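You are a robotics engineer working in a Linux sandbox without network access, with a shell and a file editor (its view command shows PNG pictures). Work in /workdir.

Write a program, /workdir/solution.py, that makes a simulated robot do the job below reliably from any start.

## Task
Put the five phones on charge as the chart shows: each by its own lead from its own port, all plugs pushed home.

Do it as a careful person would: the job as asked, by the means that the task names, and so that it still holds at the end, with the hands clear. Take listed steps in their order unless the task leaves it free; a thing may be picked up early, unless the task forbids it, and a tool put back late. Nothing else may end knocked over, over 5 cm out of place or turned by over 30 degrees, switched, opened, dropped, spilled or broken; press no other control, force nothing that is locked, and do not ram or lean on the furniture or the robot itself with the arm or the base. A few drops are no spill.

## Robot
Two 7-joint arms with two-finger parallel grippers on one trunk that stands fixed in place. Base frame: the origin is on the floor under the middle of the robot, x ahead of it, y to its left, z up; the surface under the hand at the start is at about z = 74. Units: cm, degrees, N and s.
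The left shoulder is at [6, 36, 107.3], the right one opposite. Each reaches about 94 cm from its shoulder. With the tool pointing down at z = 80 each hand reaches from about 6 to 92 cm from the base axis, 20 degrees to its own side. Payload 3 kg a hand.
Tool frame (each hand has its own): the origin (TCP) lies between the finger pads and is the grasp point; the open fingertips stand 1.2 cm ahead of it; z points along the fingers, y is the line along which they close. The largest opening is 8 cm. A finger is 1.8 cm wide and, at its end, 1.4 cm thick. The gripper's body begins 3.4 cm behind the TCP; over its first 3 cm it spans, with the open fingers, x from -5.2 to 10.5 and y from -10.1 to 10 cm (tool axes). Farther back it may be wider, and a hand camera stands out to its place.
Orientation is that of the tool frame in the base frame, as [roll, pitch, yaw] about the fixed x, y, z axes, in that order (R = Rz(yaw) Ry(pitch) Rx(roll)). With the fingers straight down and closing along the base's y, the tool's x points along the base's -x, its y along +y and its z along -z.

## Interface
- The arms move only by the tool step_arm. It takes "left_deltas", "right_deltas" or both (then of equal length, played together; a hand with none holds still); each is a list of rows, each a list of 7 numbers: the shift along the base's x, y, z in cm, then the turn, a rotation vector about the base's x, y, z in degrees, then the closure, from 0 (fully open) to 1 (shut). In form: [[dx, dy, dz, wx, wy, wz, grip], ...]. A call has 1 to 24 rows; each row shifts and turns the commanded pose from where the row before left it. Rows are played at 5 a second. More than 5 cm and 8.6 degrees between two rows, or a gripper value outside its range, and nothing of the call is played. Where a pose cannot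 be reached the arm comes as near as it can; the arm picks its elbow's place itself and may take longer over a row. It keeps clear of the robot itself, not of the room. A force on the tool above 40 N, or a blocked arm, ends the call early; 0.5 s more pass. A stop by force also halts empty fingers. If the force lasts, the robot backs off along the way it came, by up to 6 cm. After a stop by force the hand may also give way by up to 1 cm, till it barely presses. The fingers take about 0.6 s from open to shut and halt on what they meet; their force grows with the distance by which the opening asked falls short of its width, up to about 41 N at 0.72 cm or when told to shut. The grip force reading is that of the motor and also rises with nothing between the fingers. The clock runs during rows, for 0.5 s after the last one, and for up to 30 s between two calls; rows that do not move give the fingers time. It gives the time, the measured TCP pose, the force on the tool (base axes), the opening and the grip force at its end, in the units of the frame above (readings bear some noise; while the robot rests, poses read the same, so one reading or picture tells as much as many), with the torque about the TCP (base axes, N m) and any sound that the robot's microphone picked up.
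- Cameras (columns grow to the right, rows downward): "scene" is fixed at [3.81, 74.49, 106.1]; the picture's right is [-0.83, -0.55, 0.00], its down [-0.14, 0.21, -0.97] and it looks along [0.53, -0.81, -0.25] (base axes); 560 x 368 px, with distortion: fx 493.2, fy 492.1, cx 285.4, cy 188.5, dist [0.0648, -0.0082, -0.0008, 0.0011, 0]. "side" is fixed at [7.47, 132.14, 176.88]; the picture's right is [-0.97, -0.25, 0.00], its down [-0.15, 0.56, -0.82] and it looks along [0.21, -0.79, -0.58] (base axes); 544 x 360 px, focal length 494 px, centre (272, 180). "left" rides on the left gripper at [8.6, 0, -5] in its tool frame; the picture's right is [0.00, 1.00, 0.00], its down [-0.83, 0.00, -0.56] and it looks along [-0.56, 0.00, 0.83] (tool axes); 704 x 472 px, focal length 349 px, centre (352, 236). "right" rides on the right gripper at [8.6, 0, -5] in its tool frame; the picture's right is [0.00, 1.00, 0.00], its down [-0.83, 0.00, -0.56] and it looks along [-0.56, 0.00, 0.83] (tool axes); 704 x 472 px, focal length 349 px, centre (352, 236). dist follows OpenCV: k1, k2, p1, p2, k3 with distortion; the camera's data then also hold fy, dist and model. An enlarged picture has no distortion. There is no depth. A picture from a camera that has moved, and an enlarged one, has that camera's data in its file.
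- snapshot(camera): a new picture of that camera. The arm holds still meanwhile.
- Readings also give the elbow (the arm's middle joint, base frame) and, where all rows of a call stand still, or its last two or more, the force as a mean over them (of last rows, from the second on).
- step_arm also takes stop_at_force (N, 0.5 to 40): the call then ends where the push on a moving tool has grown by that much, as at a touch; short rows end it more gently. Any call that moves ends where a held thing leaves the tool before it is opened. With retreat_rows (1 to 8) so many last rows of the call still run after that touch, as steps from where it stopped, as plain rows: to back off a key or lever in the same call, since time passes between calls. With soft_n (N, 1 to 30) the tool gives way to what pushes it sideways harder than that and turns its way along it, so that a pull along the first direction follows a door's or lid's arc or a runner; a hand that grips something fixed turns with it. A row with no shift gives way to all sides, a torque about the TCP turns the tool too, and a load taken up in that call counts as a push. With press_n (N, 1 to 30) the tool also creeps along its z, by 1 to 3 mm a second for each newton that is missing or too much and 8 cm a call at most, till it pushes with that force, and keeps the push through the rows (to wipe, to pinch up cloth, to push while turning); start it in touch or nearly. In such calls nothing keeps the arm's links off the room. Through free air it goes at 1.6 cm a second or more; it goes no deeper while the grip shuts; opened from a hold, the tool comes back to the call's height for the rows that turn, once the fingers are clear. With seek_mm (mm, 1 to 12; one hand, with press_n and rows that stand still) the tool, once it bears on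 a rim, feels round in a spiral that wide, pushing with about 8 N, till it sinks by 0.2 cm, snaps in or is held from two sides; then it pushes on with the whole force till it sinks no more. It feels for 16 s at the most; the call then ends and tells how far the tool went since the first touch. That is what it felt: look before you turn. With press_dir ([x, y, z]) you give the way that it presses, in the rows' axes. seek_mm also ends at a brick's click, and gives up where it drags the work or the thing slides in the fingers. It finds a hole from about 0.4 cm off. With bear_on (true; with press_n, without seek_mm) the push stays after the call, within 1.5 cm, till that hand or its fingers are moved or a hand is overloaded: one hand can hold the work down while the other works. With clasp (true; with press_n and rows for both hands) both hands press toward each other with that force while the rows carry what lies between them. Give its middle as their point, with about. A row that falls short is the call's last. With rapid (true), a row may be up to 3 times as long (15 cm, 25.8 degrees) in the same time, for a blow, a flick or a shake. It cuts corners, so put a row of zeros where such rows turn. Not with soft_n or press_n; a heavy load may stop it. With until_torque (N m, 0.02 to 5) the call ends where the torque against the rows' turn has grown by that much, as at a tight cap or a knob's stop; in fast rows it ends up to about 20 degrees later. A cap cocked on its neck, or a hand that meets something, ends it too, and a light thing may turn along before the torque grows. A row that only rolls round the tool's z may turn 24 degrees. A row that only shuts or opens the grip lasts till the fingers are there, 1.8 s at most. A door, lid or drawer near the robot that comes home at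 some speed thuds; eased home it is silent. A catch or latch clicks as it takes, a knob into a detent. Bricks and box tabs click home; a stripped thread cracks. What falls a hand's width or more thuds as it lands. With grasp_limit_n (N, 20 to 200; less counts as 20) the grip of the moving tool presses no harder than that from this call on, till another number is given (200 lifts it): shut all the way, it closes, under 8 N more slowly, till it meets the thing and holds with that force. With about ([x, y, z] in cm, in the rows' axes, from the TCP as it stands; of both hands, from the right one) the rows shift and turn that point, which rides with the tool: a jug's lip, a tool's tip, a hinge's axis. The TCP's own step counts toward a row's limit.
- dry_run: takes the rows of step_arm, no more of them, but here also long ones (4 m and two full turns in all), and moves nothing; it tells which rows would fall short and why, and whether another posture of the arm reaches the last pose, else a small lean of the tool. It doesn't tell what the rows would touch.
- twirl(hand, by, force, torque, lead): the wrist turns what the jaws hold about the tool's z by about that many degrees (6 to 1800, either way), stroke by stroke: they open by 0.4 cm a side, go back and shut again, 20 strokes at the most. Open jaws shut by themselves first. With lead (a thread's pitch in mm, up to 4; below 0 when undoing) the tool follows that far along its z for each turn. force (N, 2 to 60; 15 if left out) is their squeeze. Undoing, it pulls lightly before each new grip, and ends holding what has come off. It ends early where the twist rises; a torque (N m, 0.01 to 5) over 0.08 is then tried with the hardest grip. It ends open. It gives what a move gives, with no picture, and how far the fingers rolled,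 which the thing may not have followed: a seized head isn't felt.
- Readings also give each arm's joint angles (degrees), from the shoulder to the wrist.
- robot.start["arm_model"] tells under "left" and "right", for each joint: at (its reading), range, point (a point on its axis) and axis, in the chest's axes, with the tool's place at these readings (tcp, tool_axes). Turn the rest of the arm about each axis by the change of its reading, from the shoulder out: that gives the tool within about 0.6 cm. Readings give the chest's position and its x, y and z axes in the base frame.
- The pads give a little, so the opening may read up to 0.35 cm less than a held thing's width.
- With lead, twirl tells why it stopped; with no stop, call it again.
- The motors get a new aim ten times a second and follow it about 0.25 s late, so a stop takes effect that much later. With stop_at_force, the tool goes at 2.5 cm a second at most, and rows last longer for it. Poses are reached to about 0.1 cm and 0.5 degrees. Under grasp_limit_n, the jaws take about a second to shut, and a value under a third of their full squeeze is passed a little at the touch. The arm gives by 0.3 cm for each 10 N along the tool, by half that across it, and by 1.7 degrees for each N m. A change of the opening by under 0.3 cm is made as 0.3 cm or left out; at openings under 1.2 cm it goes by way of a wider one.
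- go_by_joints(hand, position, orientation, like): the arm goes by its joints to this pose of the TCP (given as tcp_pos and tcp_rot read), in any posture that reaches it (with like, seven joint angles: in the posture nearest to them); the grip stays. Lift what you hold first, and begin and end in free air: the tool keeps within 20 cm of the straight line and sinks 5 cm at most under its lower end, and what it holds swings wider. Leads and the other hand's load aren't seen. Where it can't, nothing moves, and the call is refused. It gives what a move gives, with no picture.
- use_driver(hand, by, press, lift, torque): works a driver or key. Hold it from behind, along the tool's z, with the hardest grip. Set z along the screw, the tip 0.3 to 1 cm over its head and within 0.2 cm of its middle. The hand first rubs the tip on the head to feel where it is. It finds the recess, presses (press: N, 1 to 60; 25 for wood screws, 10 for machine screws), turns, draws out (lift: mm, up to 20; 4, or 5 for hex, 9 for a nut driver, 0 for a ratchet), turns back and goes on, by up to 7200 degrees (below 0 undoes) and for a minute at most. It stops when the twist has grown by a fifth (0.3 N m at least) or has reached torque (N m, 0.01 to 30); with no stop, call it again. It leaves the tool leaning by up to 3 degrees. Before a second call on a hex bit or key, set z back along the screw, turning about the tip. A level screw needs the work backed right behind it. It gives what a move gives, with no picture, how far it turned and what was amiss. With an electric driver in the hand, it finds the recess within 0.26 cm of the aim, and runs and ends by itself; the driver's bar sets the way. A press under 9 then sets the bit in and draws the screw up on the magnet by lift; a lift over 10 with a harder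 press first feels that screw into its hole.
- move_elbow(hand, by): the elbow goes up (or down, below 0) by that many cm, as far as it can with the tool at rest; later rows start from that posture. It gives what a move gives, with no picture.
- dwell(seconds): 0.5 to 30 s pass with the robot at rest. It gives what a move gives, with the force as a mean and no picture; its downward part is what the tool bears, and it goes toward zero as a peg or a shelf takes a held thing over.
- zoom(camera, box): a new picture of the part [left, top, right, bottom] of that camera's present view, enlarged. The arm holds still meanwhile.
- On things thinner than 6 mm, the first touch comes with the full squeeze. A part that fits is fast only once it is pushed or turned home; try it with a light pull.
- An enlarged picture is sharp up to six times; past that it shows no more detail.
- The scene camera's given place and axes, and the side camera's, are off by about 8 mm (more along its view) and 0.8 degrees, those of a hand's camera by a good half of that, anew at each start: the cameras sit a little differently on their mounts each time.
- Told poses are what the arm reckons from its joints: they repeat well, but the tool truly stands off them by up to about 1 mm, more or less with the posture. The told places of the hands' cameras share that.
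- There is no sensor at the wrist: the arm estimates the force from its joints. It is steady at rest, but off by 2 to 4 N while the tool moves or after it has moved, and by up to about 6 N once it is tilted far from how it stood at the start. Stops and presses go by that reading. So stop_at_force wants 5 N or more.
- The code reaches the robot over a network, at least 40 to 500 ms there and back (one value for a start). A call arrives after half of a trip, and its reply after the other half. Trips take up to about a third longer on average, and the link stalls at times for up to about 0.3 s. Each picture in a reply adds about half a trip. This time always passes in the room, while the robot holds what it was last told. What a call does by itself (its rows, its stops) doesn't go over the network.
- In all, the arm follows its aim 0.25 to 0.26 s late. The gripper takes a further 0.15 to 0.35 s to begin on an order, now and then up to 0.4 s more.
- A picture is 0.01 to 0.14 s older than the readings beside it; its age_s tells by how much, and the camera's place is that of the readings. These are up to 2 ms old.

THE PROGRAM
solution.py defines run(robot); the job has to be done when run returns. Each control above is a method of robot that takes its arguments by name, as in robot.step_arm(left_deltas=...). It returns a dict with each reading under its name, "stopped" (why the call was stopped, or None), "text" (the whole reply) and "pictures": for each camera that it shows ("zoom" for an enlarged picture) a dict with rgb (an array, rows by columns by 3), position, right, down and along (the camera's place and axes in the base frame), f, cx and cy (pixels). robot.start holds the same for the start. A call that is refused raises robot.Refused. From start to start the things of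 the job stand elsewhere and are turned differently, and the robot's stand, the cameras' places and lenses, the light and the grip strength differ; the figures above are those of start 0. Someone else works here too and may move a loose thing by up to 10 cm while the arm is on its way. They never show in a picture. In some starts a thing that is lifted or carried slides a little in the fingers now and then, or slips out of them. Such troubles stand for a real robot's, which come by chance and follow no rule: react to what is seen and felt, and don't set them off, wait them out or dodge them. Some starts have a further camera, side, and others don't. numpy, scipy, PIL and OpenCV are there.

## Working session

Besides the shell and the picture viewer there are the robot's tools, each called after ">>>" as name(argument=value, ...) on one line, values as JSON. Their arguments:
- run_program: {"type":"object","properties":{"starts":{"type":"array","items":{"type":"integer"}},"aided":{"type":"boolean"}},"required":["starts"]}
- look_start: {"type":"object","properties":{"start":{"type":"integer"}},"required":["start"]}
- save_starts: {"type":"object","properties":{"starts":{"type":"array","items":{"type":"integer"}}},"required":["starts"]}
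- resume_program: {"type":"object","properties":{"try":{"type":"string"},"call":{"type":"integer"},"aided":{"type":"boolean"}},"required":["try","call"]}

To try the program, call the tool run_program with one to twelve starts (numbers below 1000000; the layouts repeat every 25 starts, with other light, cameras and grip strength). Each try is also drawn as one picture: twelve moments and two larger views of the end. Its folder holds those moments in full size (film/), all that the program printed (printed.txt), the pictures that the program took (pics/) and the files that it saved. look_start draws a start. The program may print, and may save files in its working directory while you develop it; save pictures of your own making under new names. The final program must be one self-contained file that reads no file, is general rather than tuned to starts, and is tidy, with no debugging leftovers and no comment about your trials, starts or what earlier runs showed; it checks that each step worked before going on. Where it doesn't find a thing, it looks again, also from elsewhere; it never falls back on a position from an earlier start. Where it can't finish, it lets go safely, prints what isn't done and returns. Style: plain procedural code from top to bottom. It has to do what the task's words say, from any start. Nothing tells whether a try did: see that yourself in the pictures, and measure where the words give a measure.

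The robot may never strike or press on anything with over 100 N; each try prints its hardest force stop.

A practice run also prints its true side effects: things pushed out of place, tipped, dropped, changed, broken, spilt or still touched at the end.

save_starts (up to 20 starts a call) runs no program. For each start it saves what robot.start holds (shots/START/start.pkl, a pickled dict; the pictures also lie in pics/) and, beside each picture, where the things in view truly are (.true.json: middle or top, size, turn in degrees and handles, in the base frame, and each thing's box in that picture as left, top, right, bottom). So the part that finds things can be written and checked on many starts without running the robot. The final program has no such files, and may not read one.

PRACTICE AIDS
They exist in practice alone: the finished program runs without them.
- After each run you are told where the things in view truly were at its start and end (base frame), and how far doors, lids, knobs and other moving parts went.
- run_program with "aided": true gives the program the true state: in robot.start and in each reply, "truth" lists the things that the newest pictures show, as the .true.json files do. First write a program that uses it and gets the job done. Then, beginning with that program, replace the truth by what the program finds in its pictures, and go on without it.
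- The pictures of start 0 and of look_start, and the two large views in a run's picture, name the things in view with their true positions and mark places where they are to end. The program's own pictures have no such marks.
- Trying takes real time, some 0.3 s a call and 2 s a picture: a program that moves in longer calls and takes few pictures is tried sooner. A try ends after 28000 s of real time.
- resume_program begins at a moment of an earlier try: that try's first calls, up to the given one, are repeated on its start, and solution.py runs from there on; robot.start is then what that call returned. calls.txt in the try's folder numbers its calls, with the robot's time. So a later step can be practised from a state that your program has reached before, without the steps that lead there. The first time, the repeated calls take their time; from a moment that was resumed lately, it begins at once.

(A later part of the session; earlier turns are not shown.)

View /workdir/view/s1.png

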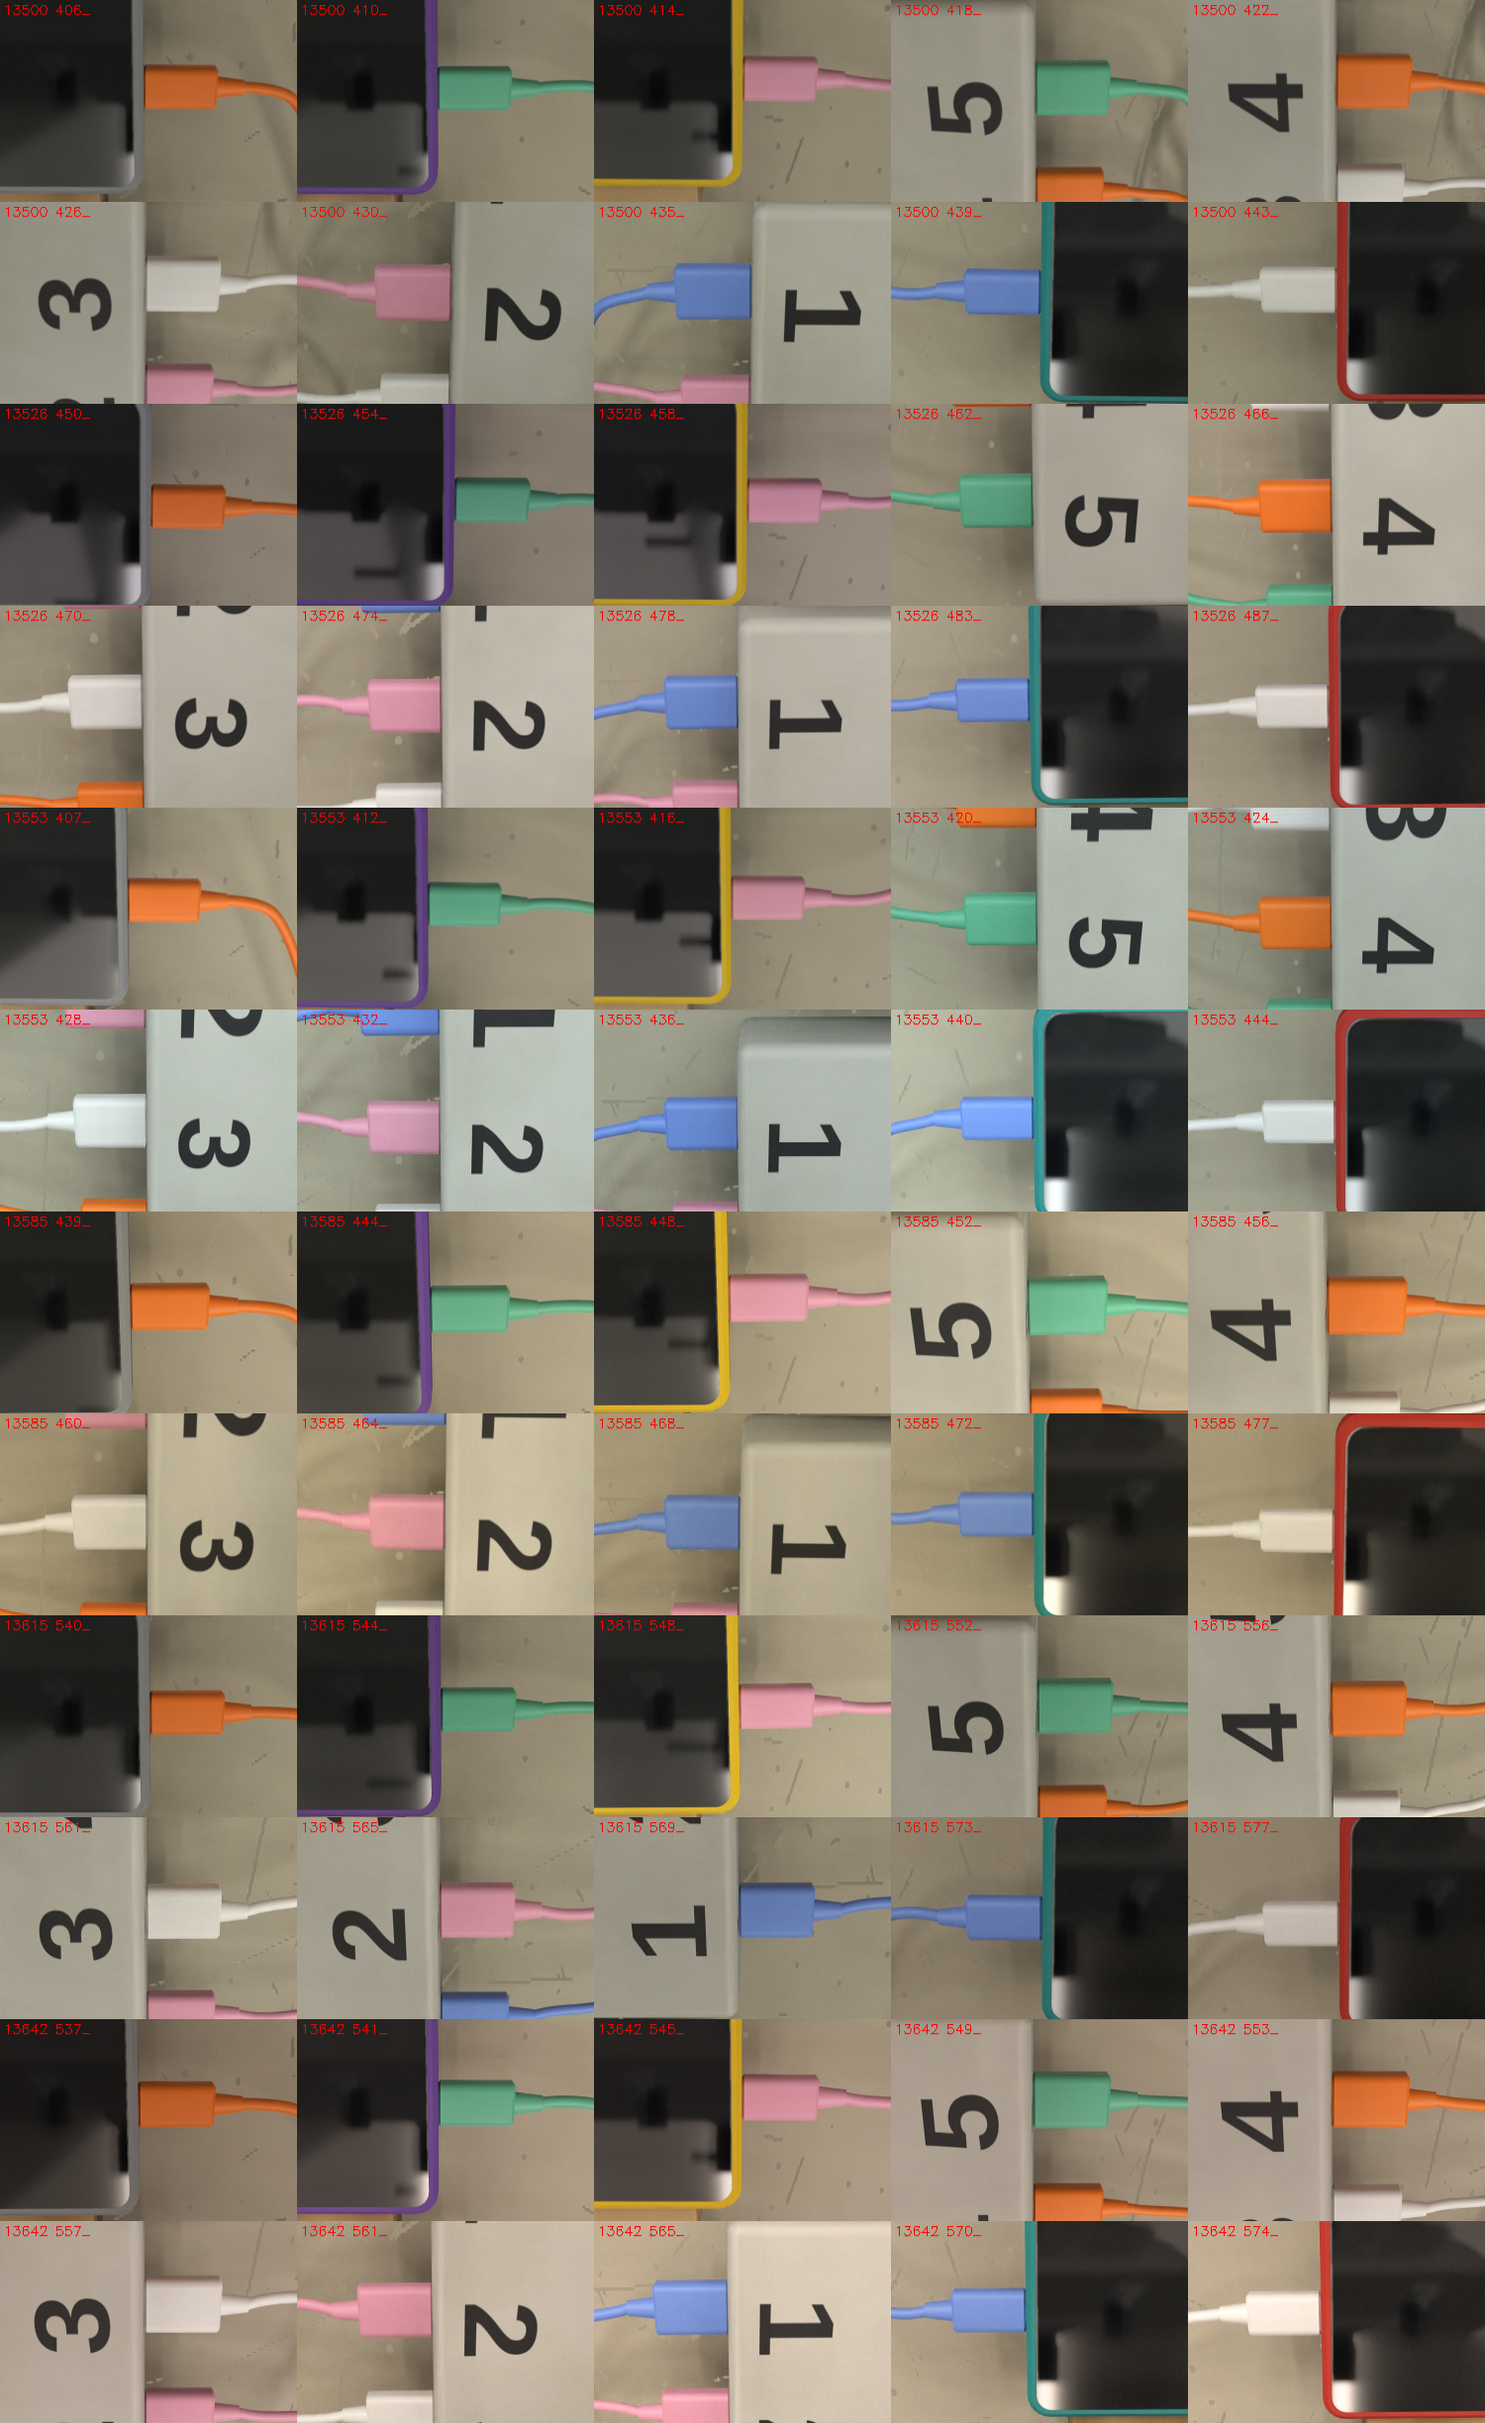

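View /workdir/view/s2.png

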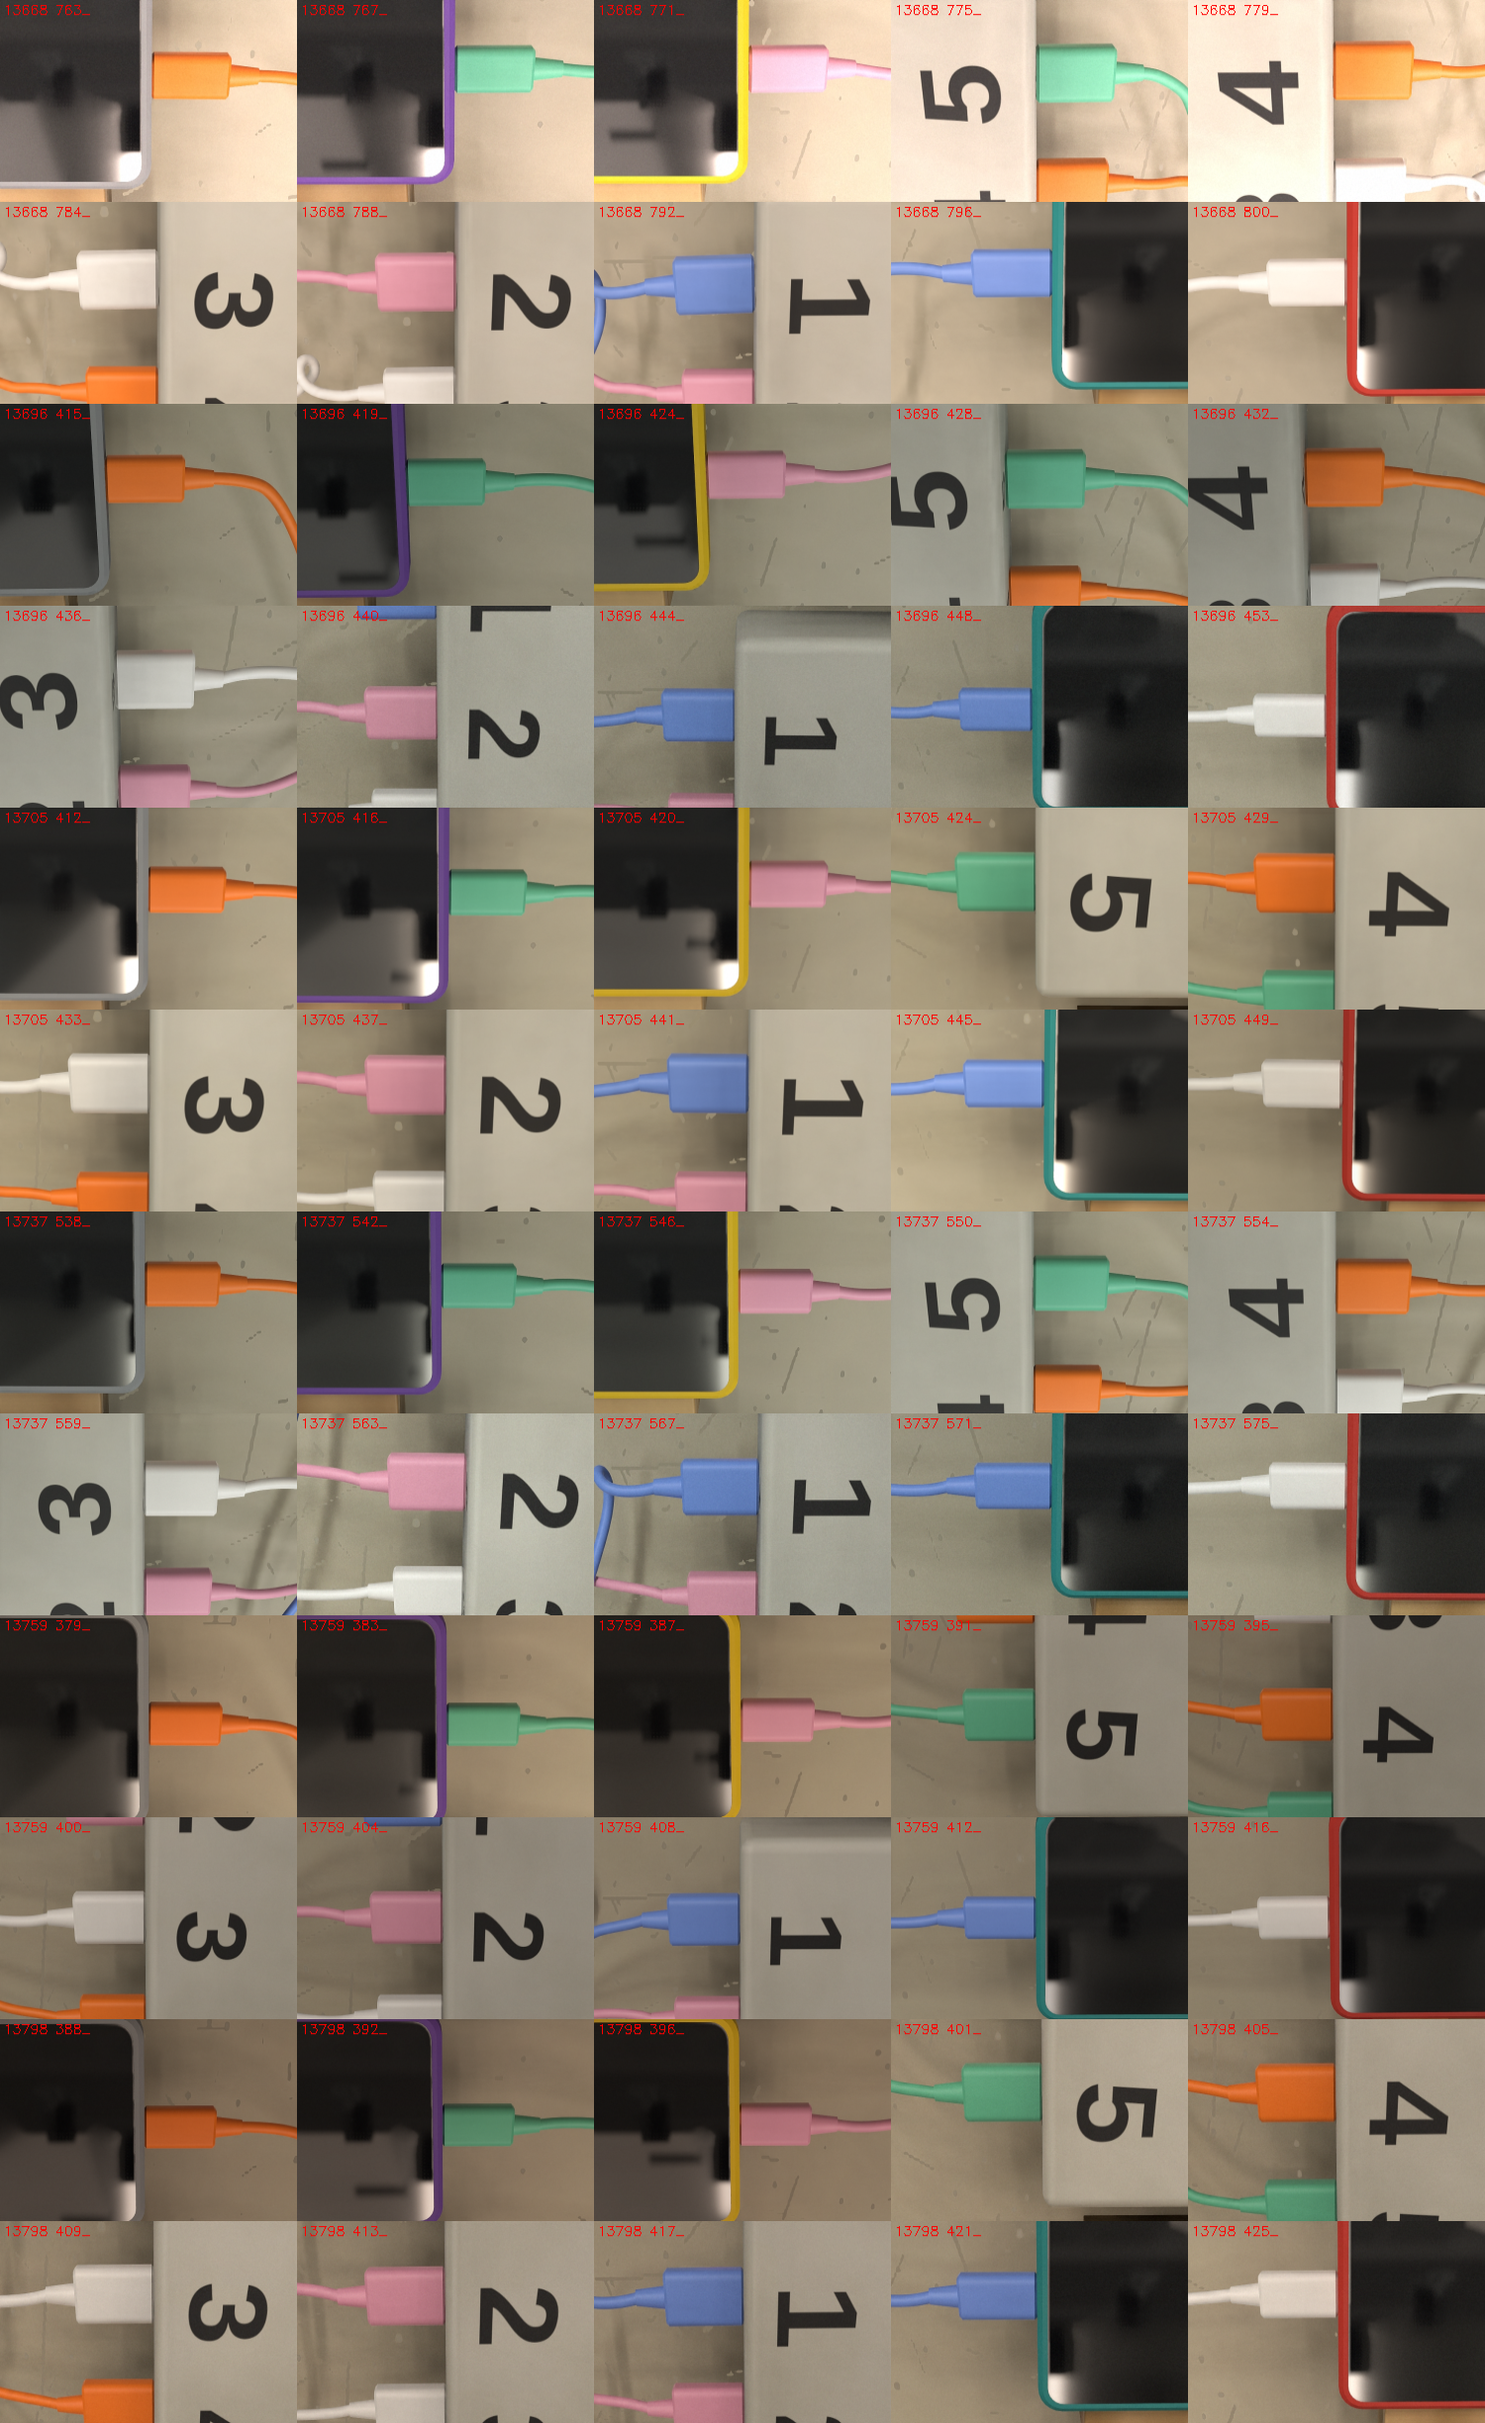

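View /workdir/runs/052_start13668/film.png

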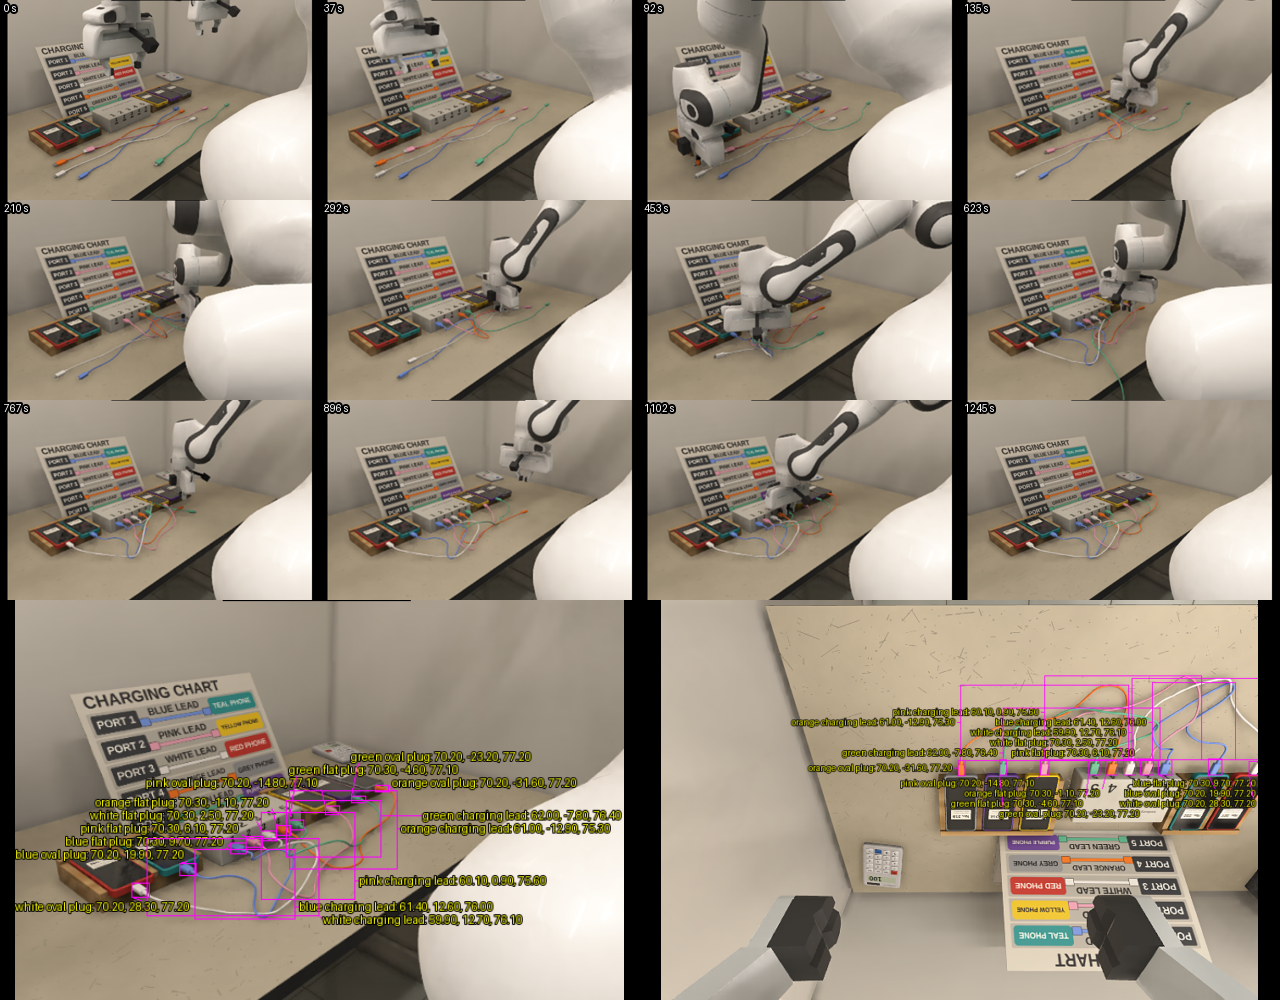

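>>> run_program(starts=[13802,13829,13856,13882,13908,13936,13963,13989,14016,14044,14070,14097], aided=false)

```text
start 13802: the program ran to its end; ended at 559 s after 341 calls; force stops 0; side effects: none; picture: runs/053_start13802/film.png
truly, at the start (base frame, cm): blue charging lead middle [42.9, 13.2, 74.2]; blue flat plug middle [48.7, -12.5, 74.4], turned -167.0 degrees; blue oval plug middle [37.2, 38.7, 74.4], turned 13.0 degrees; pink charging lead middle [45.9, -3.7, 74.2]; pink flat plug middle [44.5, 22.6, 74.4], turned 3.0 degrees; pink oval plug middle [47.3, -29.8, 74.4], turned -177.0 degrees; white charging lead middle [36.3, 2.2, 74.3]; white flat plug middle [36.8, -24.0, 74.4], turned -179.0 degrees; white oval plug middle [36.2, 28.3, 74.4], turned 0.0 degrees; orange charging lead middle [37.1, -6.2, 74.2]; orange flat plug middle [34.6, 19.9, 74.4], turned 4.0 degrees; orange oval plug middle [39.9, -32.2, 74.4], turned -174.0 degrees; green charging lead middle [29.8, 0.3, 74.2]; green flat plug middle [29.2, 26.6, 74.4], turned 2.0 degrees; teal cased phone middle [58.8, 19.9, 77.2], turned -90.0 degrees; red cased phone middle [58.8, 28.3, 77.2], turned -90.0 degrees
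truly, at the end (base frame, cm): blue charging lead middle [44.1, 12.6, 76.0]; blue flat plug middle [50.3, 9.7, 77.2], turned -90.0 degrees; blue oval plug middle [50.2, 19.9, 77.2], turned -90.0 degrees; pink charging lead middle [38.3, -4.8, 75.0]; pink flat plug middle [50.3, 6.1, 77.2], turned -90.0 degrees; pink oval plug middle [50.2, -14.9, 77.2], turned -90.0 degrees; white charging lead middle [39.1, 12.3, 75.3]; white flat plug middle [50.3, 2.5, 77.2], turned -90.0 degrees; white oval plug middle [50.2, 28.3, 77.2], turned -90.0 degrees; orange charging lead middle [41.5, -12.0, 75.7]; orange flat plug middle [50.3, -1.1, 77.2], turned -90.0 degrees; orange oval plug middle [50.2, -31.6, 77.2], turned -90.0 degrees; green charging lead middle [39.7, -9.2, 75.3]; green flat plug middle [50.3, -4.7, 77.2], turned -90.0 degrees; green oval plug middle [50.2, -23.3, 77.2], turned -90.0 degrees

start 13829: the program ran to its end; ended at 498 s after 374 calls; force stops 0; side effects: none; picture: runs/053_start13829/film.png
truly, at the start (base frame, cm): blue charging lead middle [51.9, 8.5, 74.2]; blue flat plug middle [50.0, -17.7, 74.6], turned 178.0 degrees; blue oval plug middle [54.3, 34.6, 74.4], turned -5.0 degrees; pink charging lead middle [55.3, -13.2, 74.2]; pink flat plug middle [51.6, 12.7, 74.5], turned 5.0 degrees; pink oval plug middle [59.2, -39.1, 74.4], turned -172.0 degrees; white charging lead middle [47.5, -9.3, 74.2]; white flat plug middle [53.5, -34.9, 74.4], turned -167.0 degrees; white oval plug middle [41.6, 16.2, 74.4], turned 13.0 degrees; orange charging lead middle [55.1, 0.5, 74.3]; orange flat plug middle [61.0, 25.9, 74.4], turned -12.0 degrees; orange oval plug middle [50.3, -24.9, 74.5], turned 174.0 degrees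; green charging lead middle [38.4, -3.2, 74.2]; green flat plug middle [39.7, 23.0, 74.4], turned -3.0 degrees; green oval plug middle [37.3, -29.4, 74.4], turned 177.0 degrees; teal cased phone middle [68.8, 19.9, 77.2], turned -90.0 degrees
truly, at the end (base frame, cm): blue charging lead middle [47.6, 13.1, 75.2]; blue flat plug middle [60.3, 9.7, 77.2], turned -90.0 degrees; blue oval plug middle [60.2, 19.9, 77.2], turned -90.0 degrees; pink charging lead middle [47.8, -6.5, 75.0]; pink flat plug middle [60.3, 6.1, 77.2], turned -90.0 degrees; pink oval plug middle [60.2, -14.9, 77.2], turned -90.0 degrees; white charging lead middle [49.0, 12.3, 75.3]; white flat plug middle [60.3, 2.5, 77.2], turned -90.0 degrees; white oval plug middle [60.2, 28.3, 77.2], turned -90.0 degrees; orange charging lead middle [50.4, -13.0, 75.6]; orange flat plug middle [60.3, -1.1, 77.2], turned -90.0 degrees; orange oval plug middle [60.2, -31.7, 77.2], turned -90.0 degrees; green charging lead middle [51.1, -7.2, 75.9]; green flat plug middle [60.3, -4.7, 77.2], turned -90.0 degrees; green oval plug middle [60.2, -23.3, 77.2], turned -90.0 degrees

start 13856: the program ran to its end; ended at 517 s after 360 calls; force stops 0; side effects: none; picture: runs/053_start13856/film.png
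truly, at the start (base frame, cm): blue charging lead middle [42.7, 2.9, 74.3]; blue flat plug middle [45.9, -22.8, 74.5], turned 178.0 degrees; blue oval plug middle [40.0, 28.8, 74.4], turned 6.0 degrees; pink charging lead middle [47.1, -7.0, 74.2]; pink flat plug middle [50.8, 19.0, 74.4], turned -7.0 degrees; pink oval plug middle [43.7, -32.9, 74.4], turned 174.0 degrees; white charging lead middle [45.3, 10.0, 74.3]; white flat plug middle [50.4, -15.6, 74.4], turned -176.0 degrees; white oval plug middle [39.8, 35.6, 74.4], turned 12.0 degrees; orange charging lead middle [44.7, -0.4, 74.3]; orange flat plug middle [51.1, 25.1, 74.4], turned -14.0 degrees; orange oval plug middle [38.4, -25.8, 74.5], turned 168.0 degrees; green charging lead middle [38.2, -17.7, 74.2]; green flat plug middle [31.5, 7.7, 74.4], turned 15.0 degrees; green oval plug middle [45.1, -43.0, 74.4], turned -165.0 degrees; purple cased phone middle [63.8, -23.3, 77.2], turned -90.0 degrees
truly, at the end (base frame, cm): blue charging lead middle [44.1, 9.1, 75.6]; blue flat plug middle [55.3, 9.7, 77.2], turned -90.0 degrees; blue oval plug middle [55.2, 19.9, 77.2], turned -90.0 degrees; pink charging lead middle [43.7, -4.6, 75.1]; pink flat plug middle [55.3, 6.1, 77.2], turned -90.0 degrees; pink oval plug middle [55.2, -14.9, 77.2], turned -90.0 degrees; white charging lead middle [44.2, 12.1, 75.3]; white flat plug middle [55.3, 2.5, 77.2], turned -90.0 degrees; white oval plug middle [55.1, 28.3, 77.2], turned -90.0 degrees; orange charging lead middle [45.3, -12.8, 75.7]; orange flat plug middle [55.3, -1.1, 77.2], turned -90.0 degrees; orange oval plug middle [55.2, -31.7, 77.2], turned -90.0 degrees; green charging lead middle [43.3, -11.1, 75.4]; green flat plug middle [55.3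, -4.7, 77.2], turned -90.0 degrees; green oval plug middle [55.2, -23.3, 77.2], turned -90.0 degrees

start 13882: the program ran to its end; ended at 471 s after 313 calls; force stops 0; side effects: none; picture: runs/053_start13882/film.png
truly, at the start (base frame, cm): blue charging lead middle [57.8, -7.9, 74.2]; blue flat plug middle [59.2, -34.2, 74.4], turned -177.0 degrees; blue oval plug middle [56.4, 18.2, 74.4], turned 3.0 degrees; pink charging lead middle [55.2, -15.8, 74.3]; pink flat plug middle [58.2, 10.3, 74.5], turned -11.0 degrees; pink oval plug middle [53.7, -41.9, 74.4], turned 177.0 degrees; white charging lead middle [46.3, 0.3, 74.2]; white flat plug middle [43.4, -25.8, 74.4], turned 174.0 degrees; white oval plug middle [49.4, 26.4, 74.4], turned -7.0 degrees; orange charging lead middle [47.1, -7.1, 74.2]; orange flat plug middle [46.3, 19.1, 74.4], turned 2.0 degrees; orange oval plug middle [48.0, -33.3, 74.4], turned -178.0 degrees; green charging lead middle [47.7, -7.8, 74.2]; green flat plug middle [52.0, 18.1, 74.4], turned -9.0 degrees; green oval plug middle [43.7, -33.7, 74.4], turned 171.0 degrees; teal cased phone middle [73.8, 9.9, 77.2], turned -90.0 degrees
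truly, at the end (base frame, cm): blue charging lead middle [55.3, -0.9, 75.5]; blue flat plug middle [65.3, -0.3, 77.2], turned -90.0 degrees; blue oval plug middle [65.2, 9.9, 77.2], turned -90.0 degrees; pink charging lead middle [52.5, -15.5, 75.1]; pink flat plug middle [65.3, -3.9, 77.2], turned -90.0 degrees; pink oval plug middle [65.2, -24.9, 77.2], turned -90.0 degrees; white charging lead middle [53.9, 2.7, 75.3]; white flat plug middle [65.3, -7.5, 77.2], turned -90.0 degrees; white oval plug middle [65.2, 18.3, 77.1], turned -90.0 degrees; orange charging lead middle [55.0, -22.9, 75.9]; orange flat plug middle [65.3, -11.1, 77.2], turned -90.0 degrees; orange oval plug middle [65.2, -41.6, 77.2], turned -90.0 degrees; green charging lead middle [54.0, -22.7, 75.4]; green flat plug middle [65.3, -14.7, 77.2], turned -90.0 degrees; green oval plug middle [65.2, -33.3, 77.2], turned -90.0 degrees

start 13908: the program ran to its end; ended at 637 s after 454 calls; force stops 1, the hardest at 40 N; side effects: none; picture: runs/053_start13908/film.png
truly, at the start (base frame, cm): blue charging lead middle [51.6, 16.7, 74.3]; blue flat plug middle [50.1, -9.5, 74.4], turned 176.0 degrees; blue oval plug middle [53.9, 42.8, 74.4], turned -4.0 degrees; pink charging lead middle [56.1, 6.4, 74.2]; pink flat plug middle [51.1, 32.2, 74.5], turned 12.0 degrees; pink oval plug middle [60.6, -19.4, 74.4], turned -170.0 degrees; white charging lead middle [39.3, 15.6, 74.2]; white flat plug middle [39.8, -10.6, 74.4], turned -179.0 degrees; white oval plug middle [38.9, 41.8, 74.4], turned 1.0 degrees; orange charging lead middle [51.0, 16.2, 74.2]; orange flat plug middle [45.1, 41.5, 74.4], turned 10.0 degrees; orange oval plug middle [56.3, -9.3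, 74.4], turned -175.0 degrees; green charging lead middle [35.1, 1.7, 74.2]; green flat plug middle [35.4, 28.0, 74.4], turned 0.0 degrees; green oval plug middle [35.0, -24.5, 74.4], turned 180.0 degrees; red cased phone middle [68.8, 38.3, 77.2], turned -90.0 degrees
truly, at the end (base frame, cm): blue charging lead middle [53.8, 20.0, 75.4]; blue flat plug middle [60.3, 19.7, 77.2], turned -90.0 degrees; blue oval plug middle [60.2, 29.9, 77.2], turned -90.0 degrees; pink charging lead middle [48.1, 2.5, 75.2]; pink flat plug middle [60.3, 16.1, 77.2], turned -90.0 degrees; pink oval plug middle [60.2, -4.9, 77.2], turned -90.0 degrees; white charging lead middle [48.6, 23.3, 75.2]; white flat plug middle [60.3, 12.5, 77.2], turned -90.0 degrees; white oval plug middle [60.2, 38.4, 77.1], turned -90.0 degrees; orange charging lead middle [51.7, -1.8, 75.4]; orange flat plug middle [60.3, 8.9, 77.2], turned -90.0 degrees; orange oval plug middle [60.2, -21.6, 77.2], turned -91.0 degrees; green charging lead middle [48.9, 0.4, 75.4]; green flat plug middle [60.3, 5.3, 77.2], turned -90.0 degrees; green oval plug middle [60.2, -13.2, 77.1], turned -90.0 degrees

start 13936: the program ran to its end; ended at 559 s after 436 calls; force stops 0; side effects: none; picture: runs/053_start13936/film.png
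truly, at the start (base frame, cm): blue charging lead middle [61.1, 12.6, 74.3]; blue flat plug middle [58.7, -12.5, 74.5], turned 154.0 degrees; blue oval plug middle [58.5, 38.4, 74.4], turned 1.0 degrees; pink charging lead middle [61.2, -4.6, 74.2]; pink flat plug middle [56.5, 21.0, 74.4], turned 8.0 degrees; pink oval plug middle [65.1, -30.2, 74.4], turned -173.0 degrees; white charging lead middle [50.7, 16.0, 74.3]; white flat plug middle [47.2, -10.1, 74.4], turned 173.0 degrees; white oval plug middle [53.8, 41.9, 74.4], turned -7.0 degrees; orange charging lead middle [50.1, 10.2, 74.2]; orange flat plug middle [49.7, 36.0, 74.4], turned -6.0 degrees; orange oval plug middle [50.6, -15.7, 74.4], turned -180.0 degrees; green charging lead middle [40.9, -6.0, 74.2]; green flat plug middle [41.6, 20.3, 74.4], turned -1.0 degrees; green oval plug middle [40.4, -32.2, 74.4], turned 179.0 degrees; red cased phone middle [73.8, 33.3, 77.2], turned -90.0 degrees
truly, at the end (base frame, cm): blue charging lead middle [60.3, 12.1, 75.6]; blue flat plug middle [65.3, 14.7, 77.2], turned -90.0 degrees; blue oval plug middle [65.2, 24.9, 77.2], turned -90.0 degrees; pink charging lead middle [59.5, -1.6, 75.0]; pink flat plug middle [65.3, 11.1, 77.2], turned -90.0 degrees; pink oval plug middle [65.2, -9.9, 77.2], turned -90.0 degrees; white charging lead middle [53.8, 17.9, 75.2]; white flat plug middle [65.3, 7.5, 77.2], turned -90.0 degrees; white oval plug middle [65.2, 33.4, 77.2], turned -90.0 degrees; orange charging lead middle [55.7, -7.7, 75.5]; orange flat plug middle [65.3, 3.9, 77.2], turned -90.0 degrees; orange oval plug middle [65.2, -26.7, 77.2], turned -90.0 degrees; green charging lead middle [53.7, -5.6, 75.1]; green flat plug middle [65.3,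 0.3, 77.2], turned -90.0 degrees; green oval plug middle [65.2, -18.3, 77.2], turned -90.0 degrees

start 13963: the program ran to its end; ended at 574 s after 320 calls; force stops 0; side effects: none; picture: runs/053_start13963/film.png
truly, at the start (base frame, cm): blue charging lead middle [55.7, 6.4, 74.3]; blue flat plug middle [60.3, -19.2, 74.6], turned -165.0 degrees; blue oval plug middle [52.0, 32.0, 74.4], turned 10.0 degrees; pink charging lead middle [59.9, -0.3, 74.2]; pink flat plug middle [57.1, 25.8, 74.4], turned 1.0 degrees; pink oval plug middle [62.2, -26.3, 74.4], turned -174.0 degrees; white charging lead middle [57.0, -7.2, 74.3]; white flat plug middle [54.5, -33.1, 74.4], turned 174.0 degrees; white oval plug middle [60.1, 18.8, 74.4], turned 0.0 degrees; orange charging lead middle [45.3, 3.9, 74.2]; orange flat plug middle [42.0, 30.0, 74.4], turned 7.0 degrees; orange oval plug middle [48.6, -22.1, 74.4], turned -173.0 degrees; green charging lead middle [43.2, -13.4, 74.2]; green flat plug middle [39.6, 12.5, 74.4], turned 19.0 degrees; green oval plug middle [44.4, -39.6, 74.4], turned -178.0 degrees; teal cased phone middle [73.8, 19.9, 77.2], turned -90.0 degrees
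truly, at the end (base frame, cm): blue charging lead middle [53.7, 9.9, 75.5]; blue flat plug middle [65.3, 9.7, 77.2], turned -90.0 degrees; blue oval plug middle [65.2, 19.9, 77.2], turned -90.0 degrees; pink charging lead middle [54.1, -3.5, 75.2]; pink flat plug middle [65.3, 6.1, 77.2], turned -90.0 degrees; pink oval plug middle [65.2, -14.9, 77.2], turned -90.0 degrees; white charging lead middle [55.5, 11.0, 75.3]; white flat plug middle [65.3, 2.5, 77.2], turned -90.0 degrees; white oval plug middle [65.2, 28.3, 77.2], turned -90.0 degrees; orange charging lead middle [55.6, -12.4, 76.0]; orange flat plug middle [65.3, -1.1, 77.2], turned -90.0 degrees; orange oval plug middle [65.2, -31.7, 77.2], turned -90.0 degrees; green charging lead middle [54.1, -11.1, 75.4]; green flat plug middle [65.3, -4.7, 77.2], turned -90.0 degrees; green oval plug middle [65.2, -23.3, 77.2], turned -90.0 degrees

start 13989: the program ran to its end; ended at 44 s after 32 calls; force stops 0; side effects: none; picture: runs/053_start13989/film.png
truly, at the start (base frame, cm): blue charging lead middle [52.7, -3.3, 74.2]; blue flat plug middle [48.9, -29.2, 74.4], turned 172.0 degrees; blue oval plug middle [56.2, 22.6, 74.4], turned -8.0 degrees; pink charging lead middle [49.3, 9.2, 74.3]; pink flat plug middle [45.1, 34.8, 74.4], turned 12.0 degrees; pink oval plug middle [57.1, -15.6, 74.4], turned -158.0 degrees; white charging lead middle [41.3, 11.4, 74.3]; white flat plug middle [42.5, -14.8, 74.5], turned 179.0 degrees; white oval plug middle [40.4, 37.6, 74.4], turned 2.0 degrees; orange charging lead middle [42.1, -2.2, 74.2]; orange flat plug middle [43.4, 24.0, 74.4], turned -3.0 degrees; orange oval plug middle [41.0, -28.2, 74.4], turned 178.0 degrees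; green charging lead middle [37.1, -3.9, 74.2]; green flat plug middle [36.7, 22.4, 74.4], turned 1.0 degrees; green oval plug middle [37.6, -30.1, 74.4], turned -179.0 degrees; purple cased phone middle [68.8, -18.3, 77.2], turned -90.0 degrees
truly, at the end (base frame, cm): blue charging lead middle [52.7, -3.3, 74.2]; blue flat plug middle [48.9, -29.2, 74.4], turned 172.0 degrees; blue oval plug middle [56.2, 22.6, 74.4], turned -8.0 degrees; pink charging lead middle [49.3, 9.2, 74.3]; pink flat plug middle [45.1, 34.8, 74.4], turned 12.0 degrees; pink oval plug middle [57.1, -15.6, 74.4], turned -158.0 degrees; white charging lead middle [41.3, 11.4, 74.3]; white flat plug middle [42.5, -14.8, 74.5], turned 179.0 degrees; white oval plug middle [40.4, 37.6, 74.4], turned 2.0 degrees; orange charging lead middle [42.1, -2.2, 74.2]; orange flat plug middle [43.4, 24.0, 74.4], turned -3.0 degrees; green charging lead middle [37.1, -3.9, 74.2]; green flat plug middle [36.7, 22.4, 74.4], turned 1.0 degrees; yellow cased phone middle [68.8, -9.9, 77.2], turned -90.0 degrees; teal cased phone middle [68.8, 24.9, 77.2], turned -90.0 degrees; charging chart middle [90.3, -6.2, 87.3], turned -91.0 degrees
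Not done: no phone is on charge, because I could not find the charger's ports or the chart.

start 14016: the program ran to its end; ended at 644 s after 453 calls; force stops 0; side effects: none; picture: runs/053_start14016/film.png
truly, at the start (base frame, cm): blue charging lead middle [51.3, 7.5, 74.2]; blue flat plug middle [50.2, -18.7, 74.4], turned 178.0 degrees; blue oval plug middle [52.4, 33.7, 74.4], turned -2.0 degrees; pink charging lead middle [59.5, -3.9, 74.2]; pink flat plug middle [58.2, 22.2, 74.4], turned -1.0 degrees; pink oval plug middle [61.4, -29.9, 74.4], turned -177.0 degrees; white charging lead middle [38.4, -2.7, 74.2]; white flat plug middle [35.3, -28.8, 74.4], turned 173.0 degrees; white oval plug middle [41.6, 23.3, 74.4], turned -7.0 degrees; orange charging lead middle [56.4, -13.5, 74.3]; orange flat plug middle [62.0, 12.2, 74.4], turned -14.0 degrees; orange oval plug middle [51.8, -39.3, 74.4], turned 170.0 degrees; green charging lead middle [42.9, -4.3, 74.2]; green flat plug middle [45.5, 21.8, 74.4], turned -6.0 degrees; green oval plug middle [40.4, -30.4, 74.4], turned 174.0 degrees; teal cased phone middle [68.8, 14.9, 77.2], turned -90.0 degrees
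truly, at the end (base frame, cm): blue charging lead middle [48.4, 6.6, 75.3]; blue flat plug middle [60.3, 4.7, 77.2], turned -90.0 degrees; blue oval plug middle [60.2, 15.0, 77.2], turned -90.0 degrees; pink charging lead middle [47.7, -8.4, 75.1]; pink flat plug middle [60.3, 1.1, 77.2], turned -90.0 degrees; pink oval plug middle [60.2, -19.8, 77.2], turned -90.0 degrees; white charging lead middle [48.0, 9.7, 75.4]; white flat plug middle [60.3, -2.5, 77.2], turned -90.0 degrees; white oval plug middle [60.2, 23.3, 77.1], turned -90.0 degrees; orange charging lead middle [51.4, -16.8, 75.9]; orange flat plug middle [60.3, -6.1, 77.2], turned -90.0 degrees; orange oval plug middle [60.2, -36.7, 77.2], turned -91.0 degrees; green charging lead middle [50.5, -13.9, 75.6]; green flat plug middle [60.3, -9.7, 77.2], turned -90.0 degrees; green oval plug middle [60.2, -28.3, 77.2], turned -90.0 degrees

start 14044: the program ran to its end; ended at 625 s after 379 calls; force stops 3, the hardest at 40 N; side effects: none; picture: runs/053_start14044/film.png
truly, at the start (base frame, cm): blue charging lead middle [38.5, -15.1, 74.2]; blue flat plug middle [38.1, -41.5, 74.4], turned -179.0 degrees; blue oval plug middle [40.0, 11.0, 74.4], turned -6.0 degrees; pink charging lead middle [45.3, -7.5, 74.4]; pink flat plug middle [48.5, 18.5, 74.4], turned -7.0 degrees; pink oval plug middle [44.2, -33.5, 74.6], turned -175.0 degrees; white charging lead middle [36.3, 2.8, 74.2]; white flat plug middle [31.0, -22.9, 74.4], turned 171.0 degrees; white oval plug middle [41.9, 28.4, 74.4], turned -12.0 degrees; orange charging lead middle [44.2, -24.6, 74.3]; orange flat plug middle [48.0, 1.1, 74.5], turned -15.0 degrees; orange oval plug middle [41.5, -50.5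, 74.4], turned 174.0 degrees; green charging lead middle [29.5, -18.1, 74.2]; green flat plug middle [28.8, 8.2, 74.4], turned 2.0 degrees; green oval plug middle [30.3, -44.3, 74.4], turned -178.0 degrees; purple cased phone middle [58.8, -33.3, 77.2], turned -90.0 degrees
truly, at the end (base frame, cm): blue charging lead middle [39.9, -1.5, 75.5]; blue flat plug middle [50.3, -0.3, 77.2], turned -90.0 degrees; blue oval plug middle [50.2, 9.9, 77.2], turned -90.0 degrees; pink charging lead middle [38.9, -11.6, 75.1]; pink flat plug middle [50.3, -3.9, 77.2], turned -90.0 degrees; pink oval plug middle [50.2, -24.9, 77.2], turned -90.0 degrees; white charging lead middle [38.3, 4.1, 75.3]; white flat plug middle [50.3, -7.5, 77.2], turned -90.0 degrees; white oval plug middle [50.2, 18.3, 77.2], turned -90.0 degrees; orange charging lead middle [39.2, -25.2, 75.1]; orange flat plug middle [50.3, -11.1, 77.2], turned -90.0 degrees; orange oval plug middle [50.2, -41.7, 77.2], turned -90.0 degrees; green charging lead middle [39.5, -18.7, 75.6]; green flat plug middle [50.3, -14.7, 77.2], turned -90.0 degrees; green oval plug middle [50.2, -33.3, 77.2], turned -90.0 degrees

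start 14070: the program ran to its end; ended at 650 s after 417 calls; force stops 0; side effects: none; picture: runs/053_start14070/film.png
truly, at the start (base frame, cm): blue charging lead middle [50.8, 1.7, 74.3]; blue flat plug middle [46.8, -24.2, 74.5], turned 171.0 degrees; blue oval plug middle [54.6, 27.6, 74.4], turned -9.0 degrees; pink charging lead middle [59.4, -8.2, 74.2]; pink flat plug middle [57.4, 18.0, 74.4], turned 4.0 degrees; pink oval plug middle [61.5, -34.3, 74.4], turned -176.0 degrees; white charging lead middle [51.4, 2.1, 74.3]; white flat plug middle [54.3, -23.7, 74.4], turned 179.0 degrees; white oval plug middle [47.3, 27.4, 74.4], turned -3.0 degrees; orange charging lead middle [47.4, -15.6, 74.2]; orange flat plug middle [44.6, 10.6, 74.4], turned 6.0 degrees; orange oval plug middle [50.2, -41.6, 74.4], turned -174.0 degrees; green charging lead middle [37.3, -13.4, 74.2]; green flat plug middle [35.4, 12.9, 74.4], turned 4.0 degrees; green oval plug middle [39.3, -39.5, 74.4], turned -176.0 degrees; teal cased phone middle [68.8, 19.9, 77.2], turned -90.0 degrees
truly, at the end (base frame, cm): blue charging lead middle [49.1, 9.8, 75.2]; blue flat plug middle [60.3, 9.7, 77.2], turned -90.0 degrees; blue oval plug middle [60.2, 19.9, 77.2], turned -90.0 degrees; pink charging lead middle [48.1, -7.7, 75.2]; pink flat plug middle [60.3, 6.1, 77.2], turned -90.0 degrees; pink oval plug middle [60.0, -14.9, 77.2], turned -89.0 degrees; white charging lead middle [49.4, 11.8, 75.4]; white flat plug middle [60.3, 2.5, 77.2], turned -90.0 degrees; white oval plug middle [60.2, 28.3, 77.2], turned -90.0 degrees; orange charging lead middle [50.1, -13.2, 75.6]; orange flat plug middle [60.3, -1.1, 77.2], turned -90.0 degrees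; orange oval plug middle [60.2, -31.7, 77.2], turned -90.0 degrees; green charging lead middle [48.5, -10.4, 75.4]; green flat plug middle [60.3, -4.7, 77.2], turned -90.0 degrees; green oval plug middle [60.2, -23.3, 77.2], turned -90.0 degrees

start 14097: the program ran to its end; ended at 508 s after 346 calls; force stops 1, the hardest at 40 N; side effects: none; picture: runs/053_start14097/film.png
truly, at the start (base frame, cm): blue charging lead middle [46.8, 2.2, 74.2]; blue flat plug middle [43.9, -24.0, 74.4], turned 174.0 degrees; blue oval plug middle [49.7, 28.2, 74.4], turned -6.0 degrees; pink charging lead middle [52.2, -4.9, 74.2]; pink flat plug middle [52.9, 21.4, 74.4], turned -2.0 degrees; pink oval plug middle [51.5, -31.1, 74.4], turned 178.0 degrees; white charging lead middle [48.0, -9.9, 74.2]; white flat plug middle [46.4, -36.1, 74.4], turned 176.0 degrees; white oval plug middle [49.8, 16.3, 74.4], turned -4.0 degrees; orange charging lead middle [37.8, 1.6, 74.2]; orange flat plug middle [37.5, 27.9, 74.4], turned 1.0 degrees; orange oval plug middle [38.3, -24.6, 74.4], turned -179.0 degrees; green charging lead middle [35.2, -18.1, 74.2]; green flat plug middle [33.2, 8.2, 74.4], turned 5.0 degrees; green oval plug middle [37.5, -44.1, 74.4], turned -175.0 degrees; grey cased phone middle [63.8, -36.7, 77.2], turned -90.0 degrees
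truly, at the end (base frame, cm): blue charging lead middle [44.4, 4.9, 75.6]; blue flat plug middle [55.3, 4.7, 77.2], turned -90.0 degrees; blue oval plug middle [55.2, 14.9, 77.2], turned -90.0 degrees; pink charging lead middle [43.8, -7.4, 75.0]; pink flat plug middle [55.3, 1.1, 77.2], turned -90.0 degrees; pink oval plug middle [55.2, -19.9, 77.2], turned -90.0 degrees; white charging lead middle [44.4, 6.6, 75.4]; white flat plug middle [55.3, -2.5, 77.2], turned -90.0 degrees; white oval plug middle [55.2, 23.3, 77.1], turned 90.0 degrees; orange charging lead middle [45.3, -17.7, 76.0]; orange flat plug middle [55.3, -6.1, 77.2], turned -90.0 degrees; orange oval plug middle [55.2, -36.7, 77.2], turned -90.0 degrees; green charging lead middle [43.8, -16.3, 75.4]; green flat plug middle [55.3, -9.7, 77.2], turned -90.0 degrees; green oval plug middle [55.2, -28.3, 77.2], turned -90.0 degrees
```

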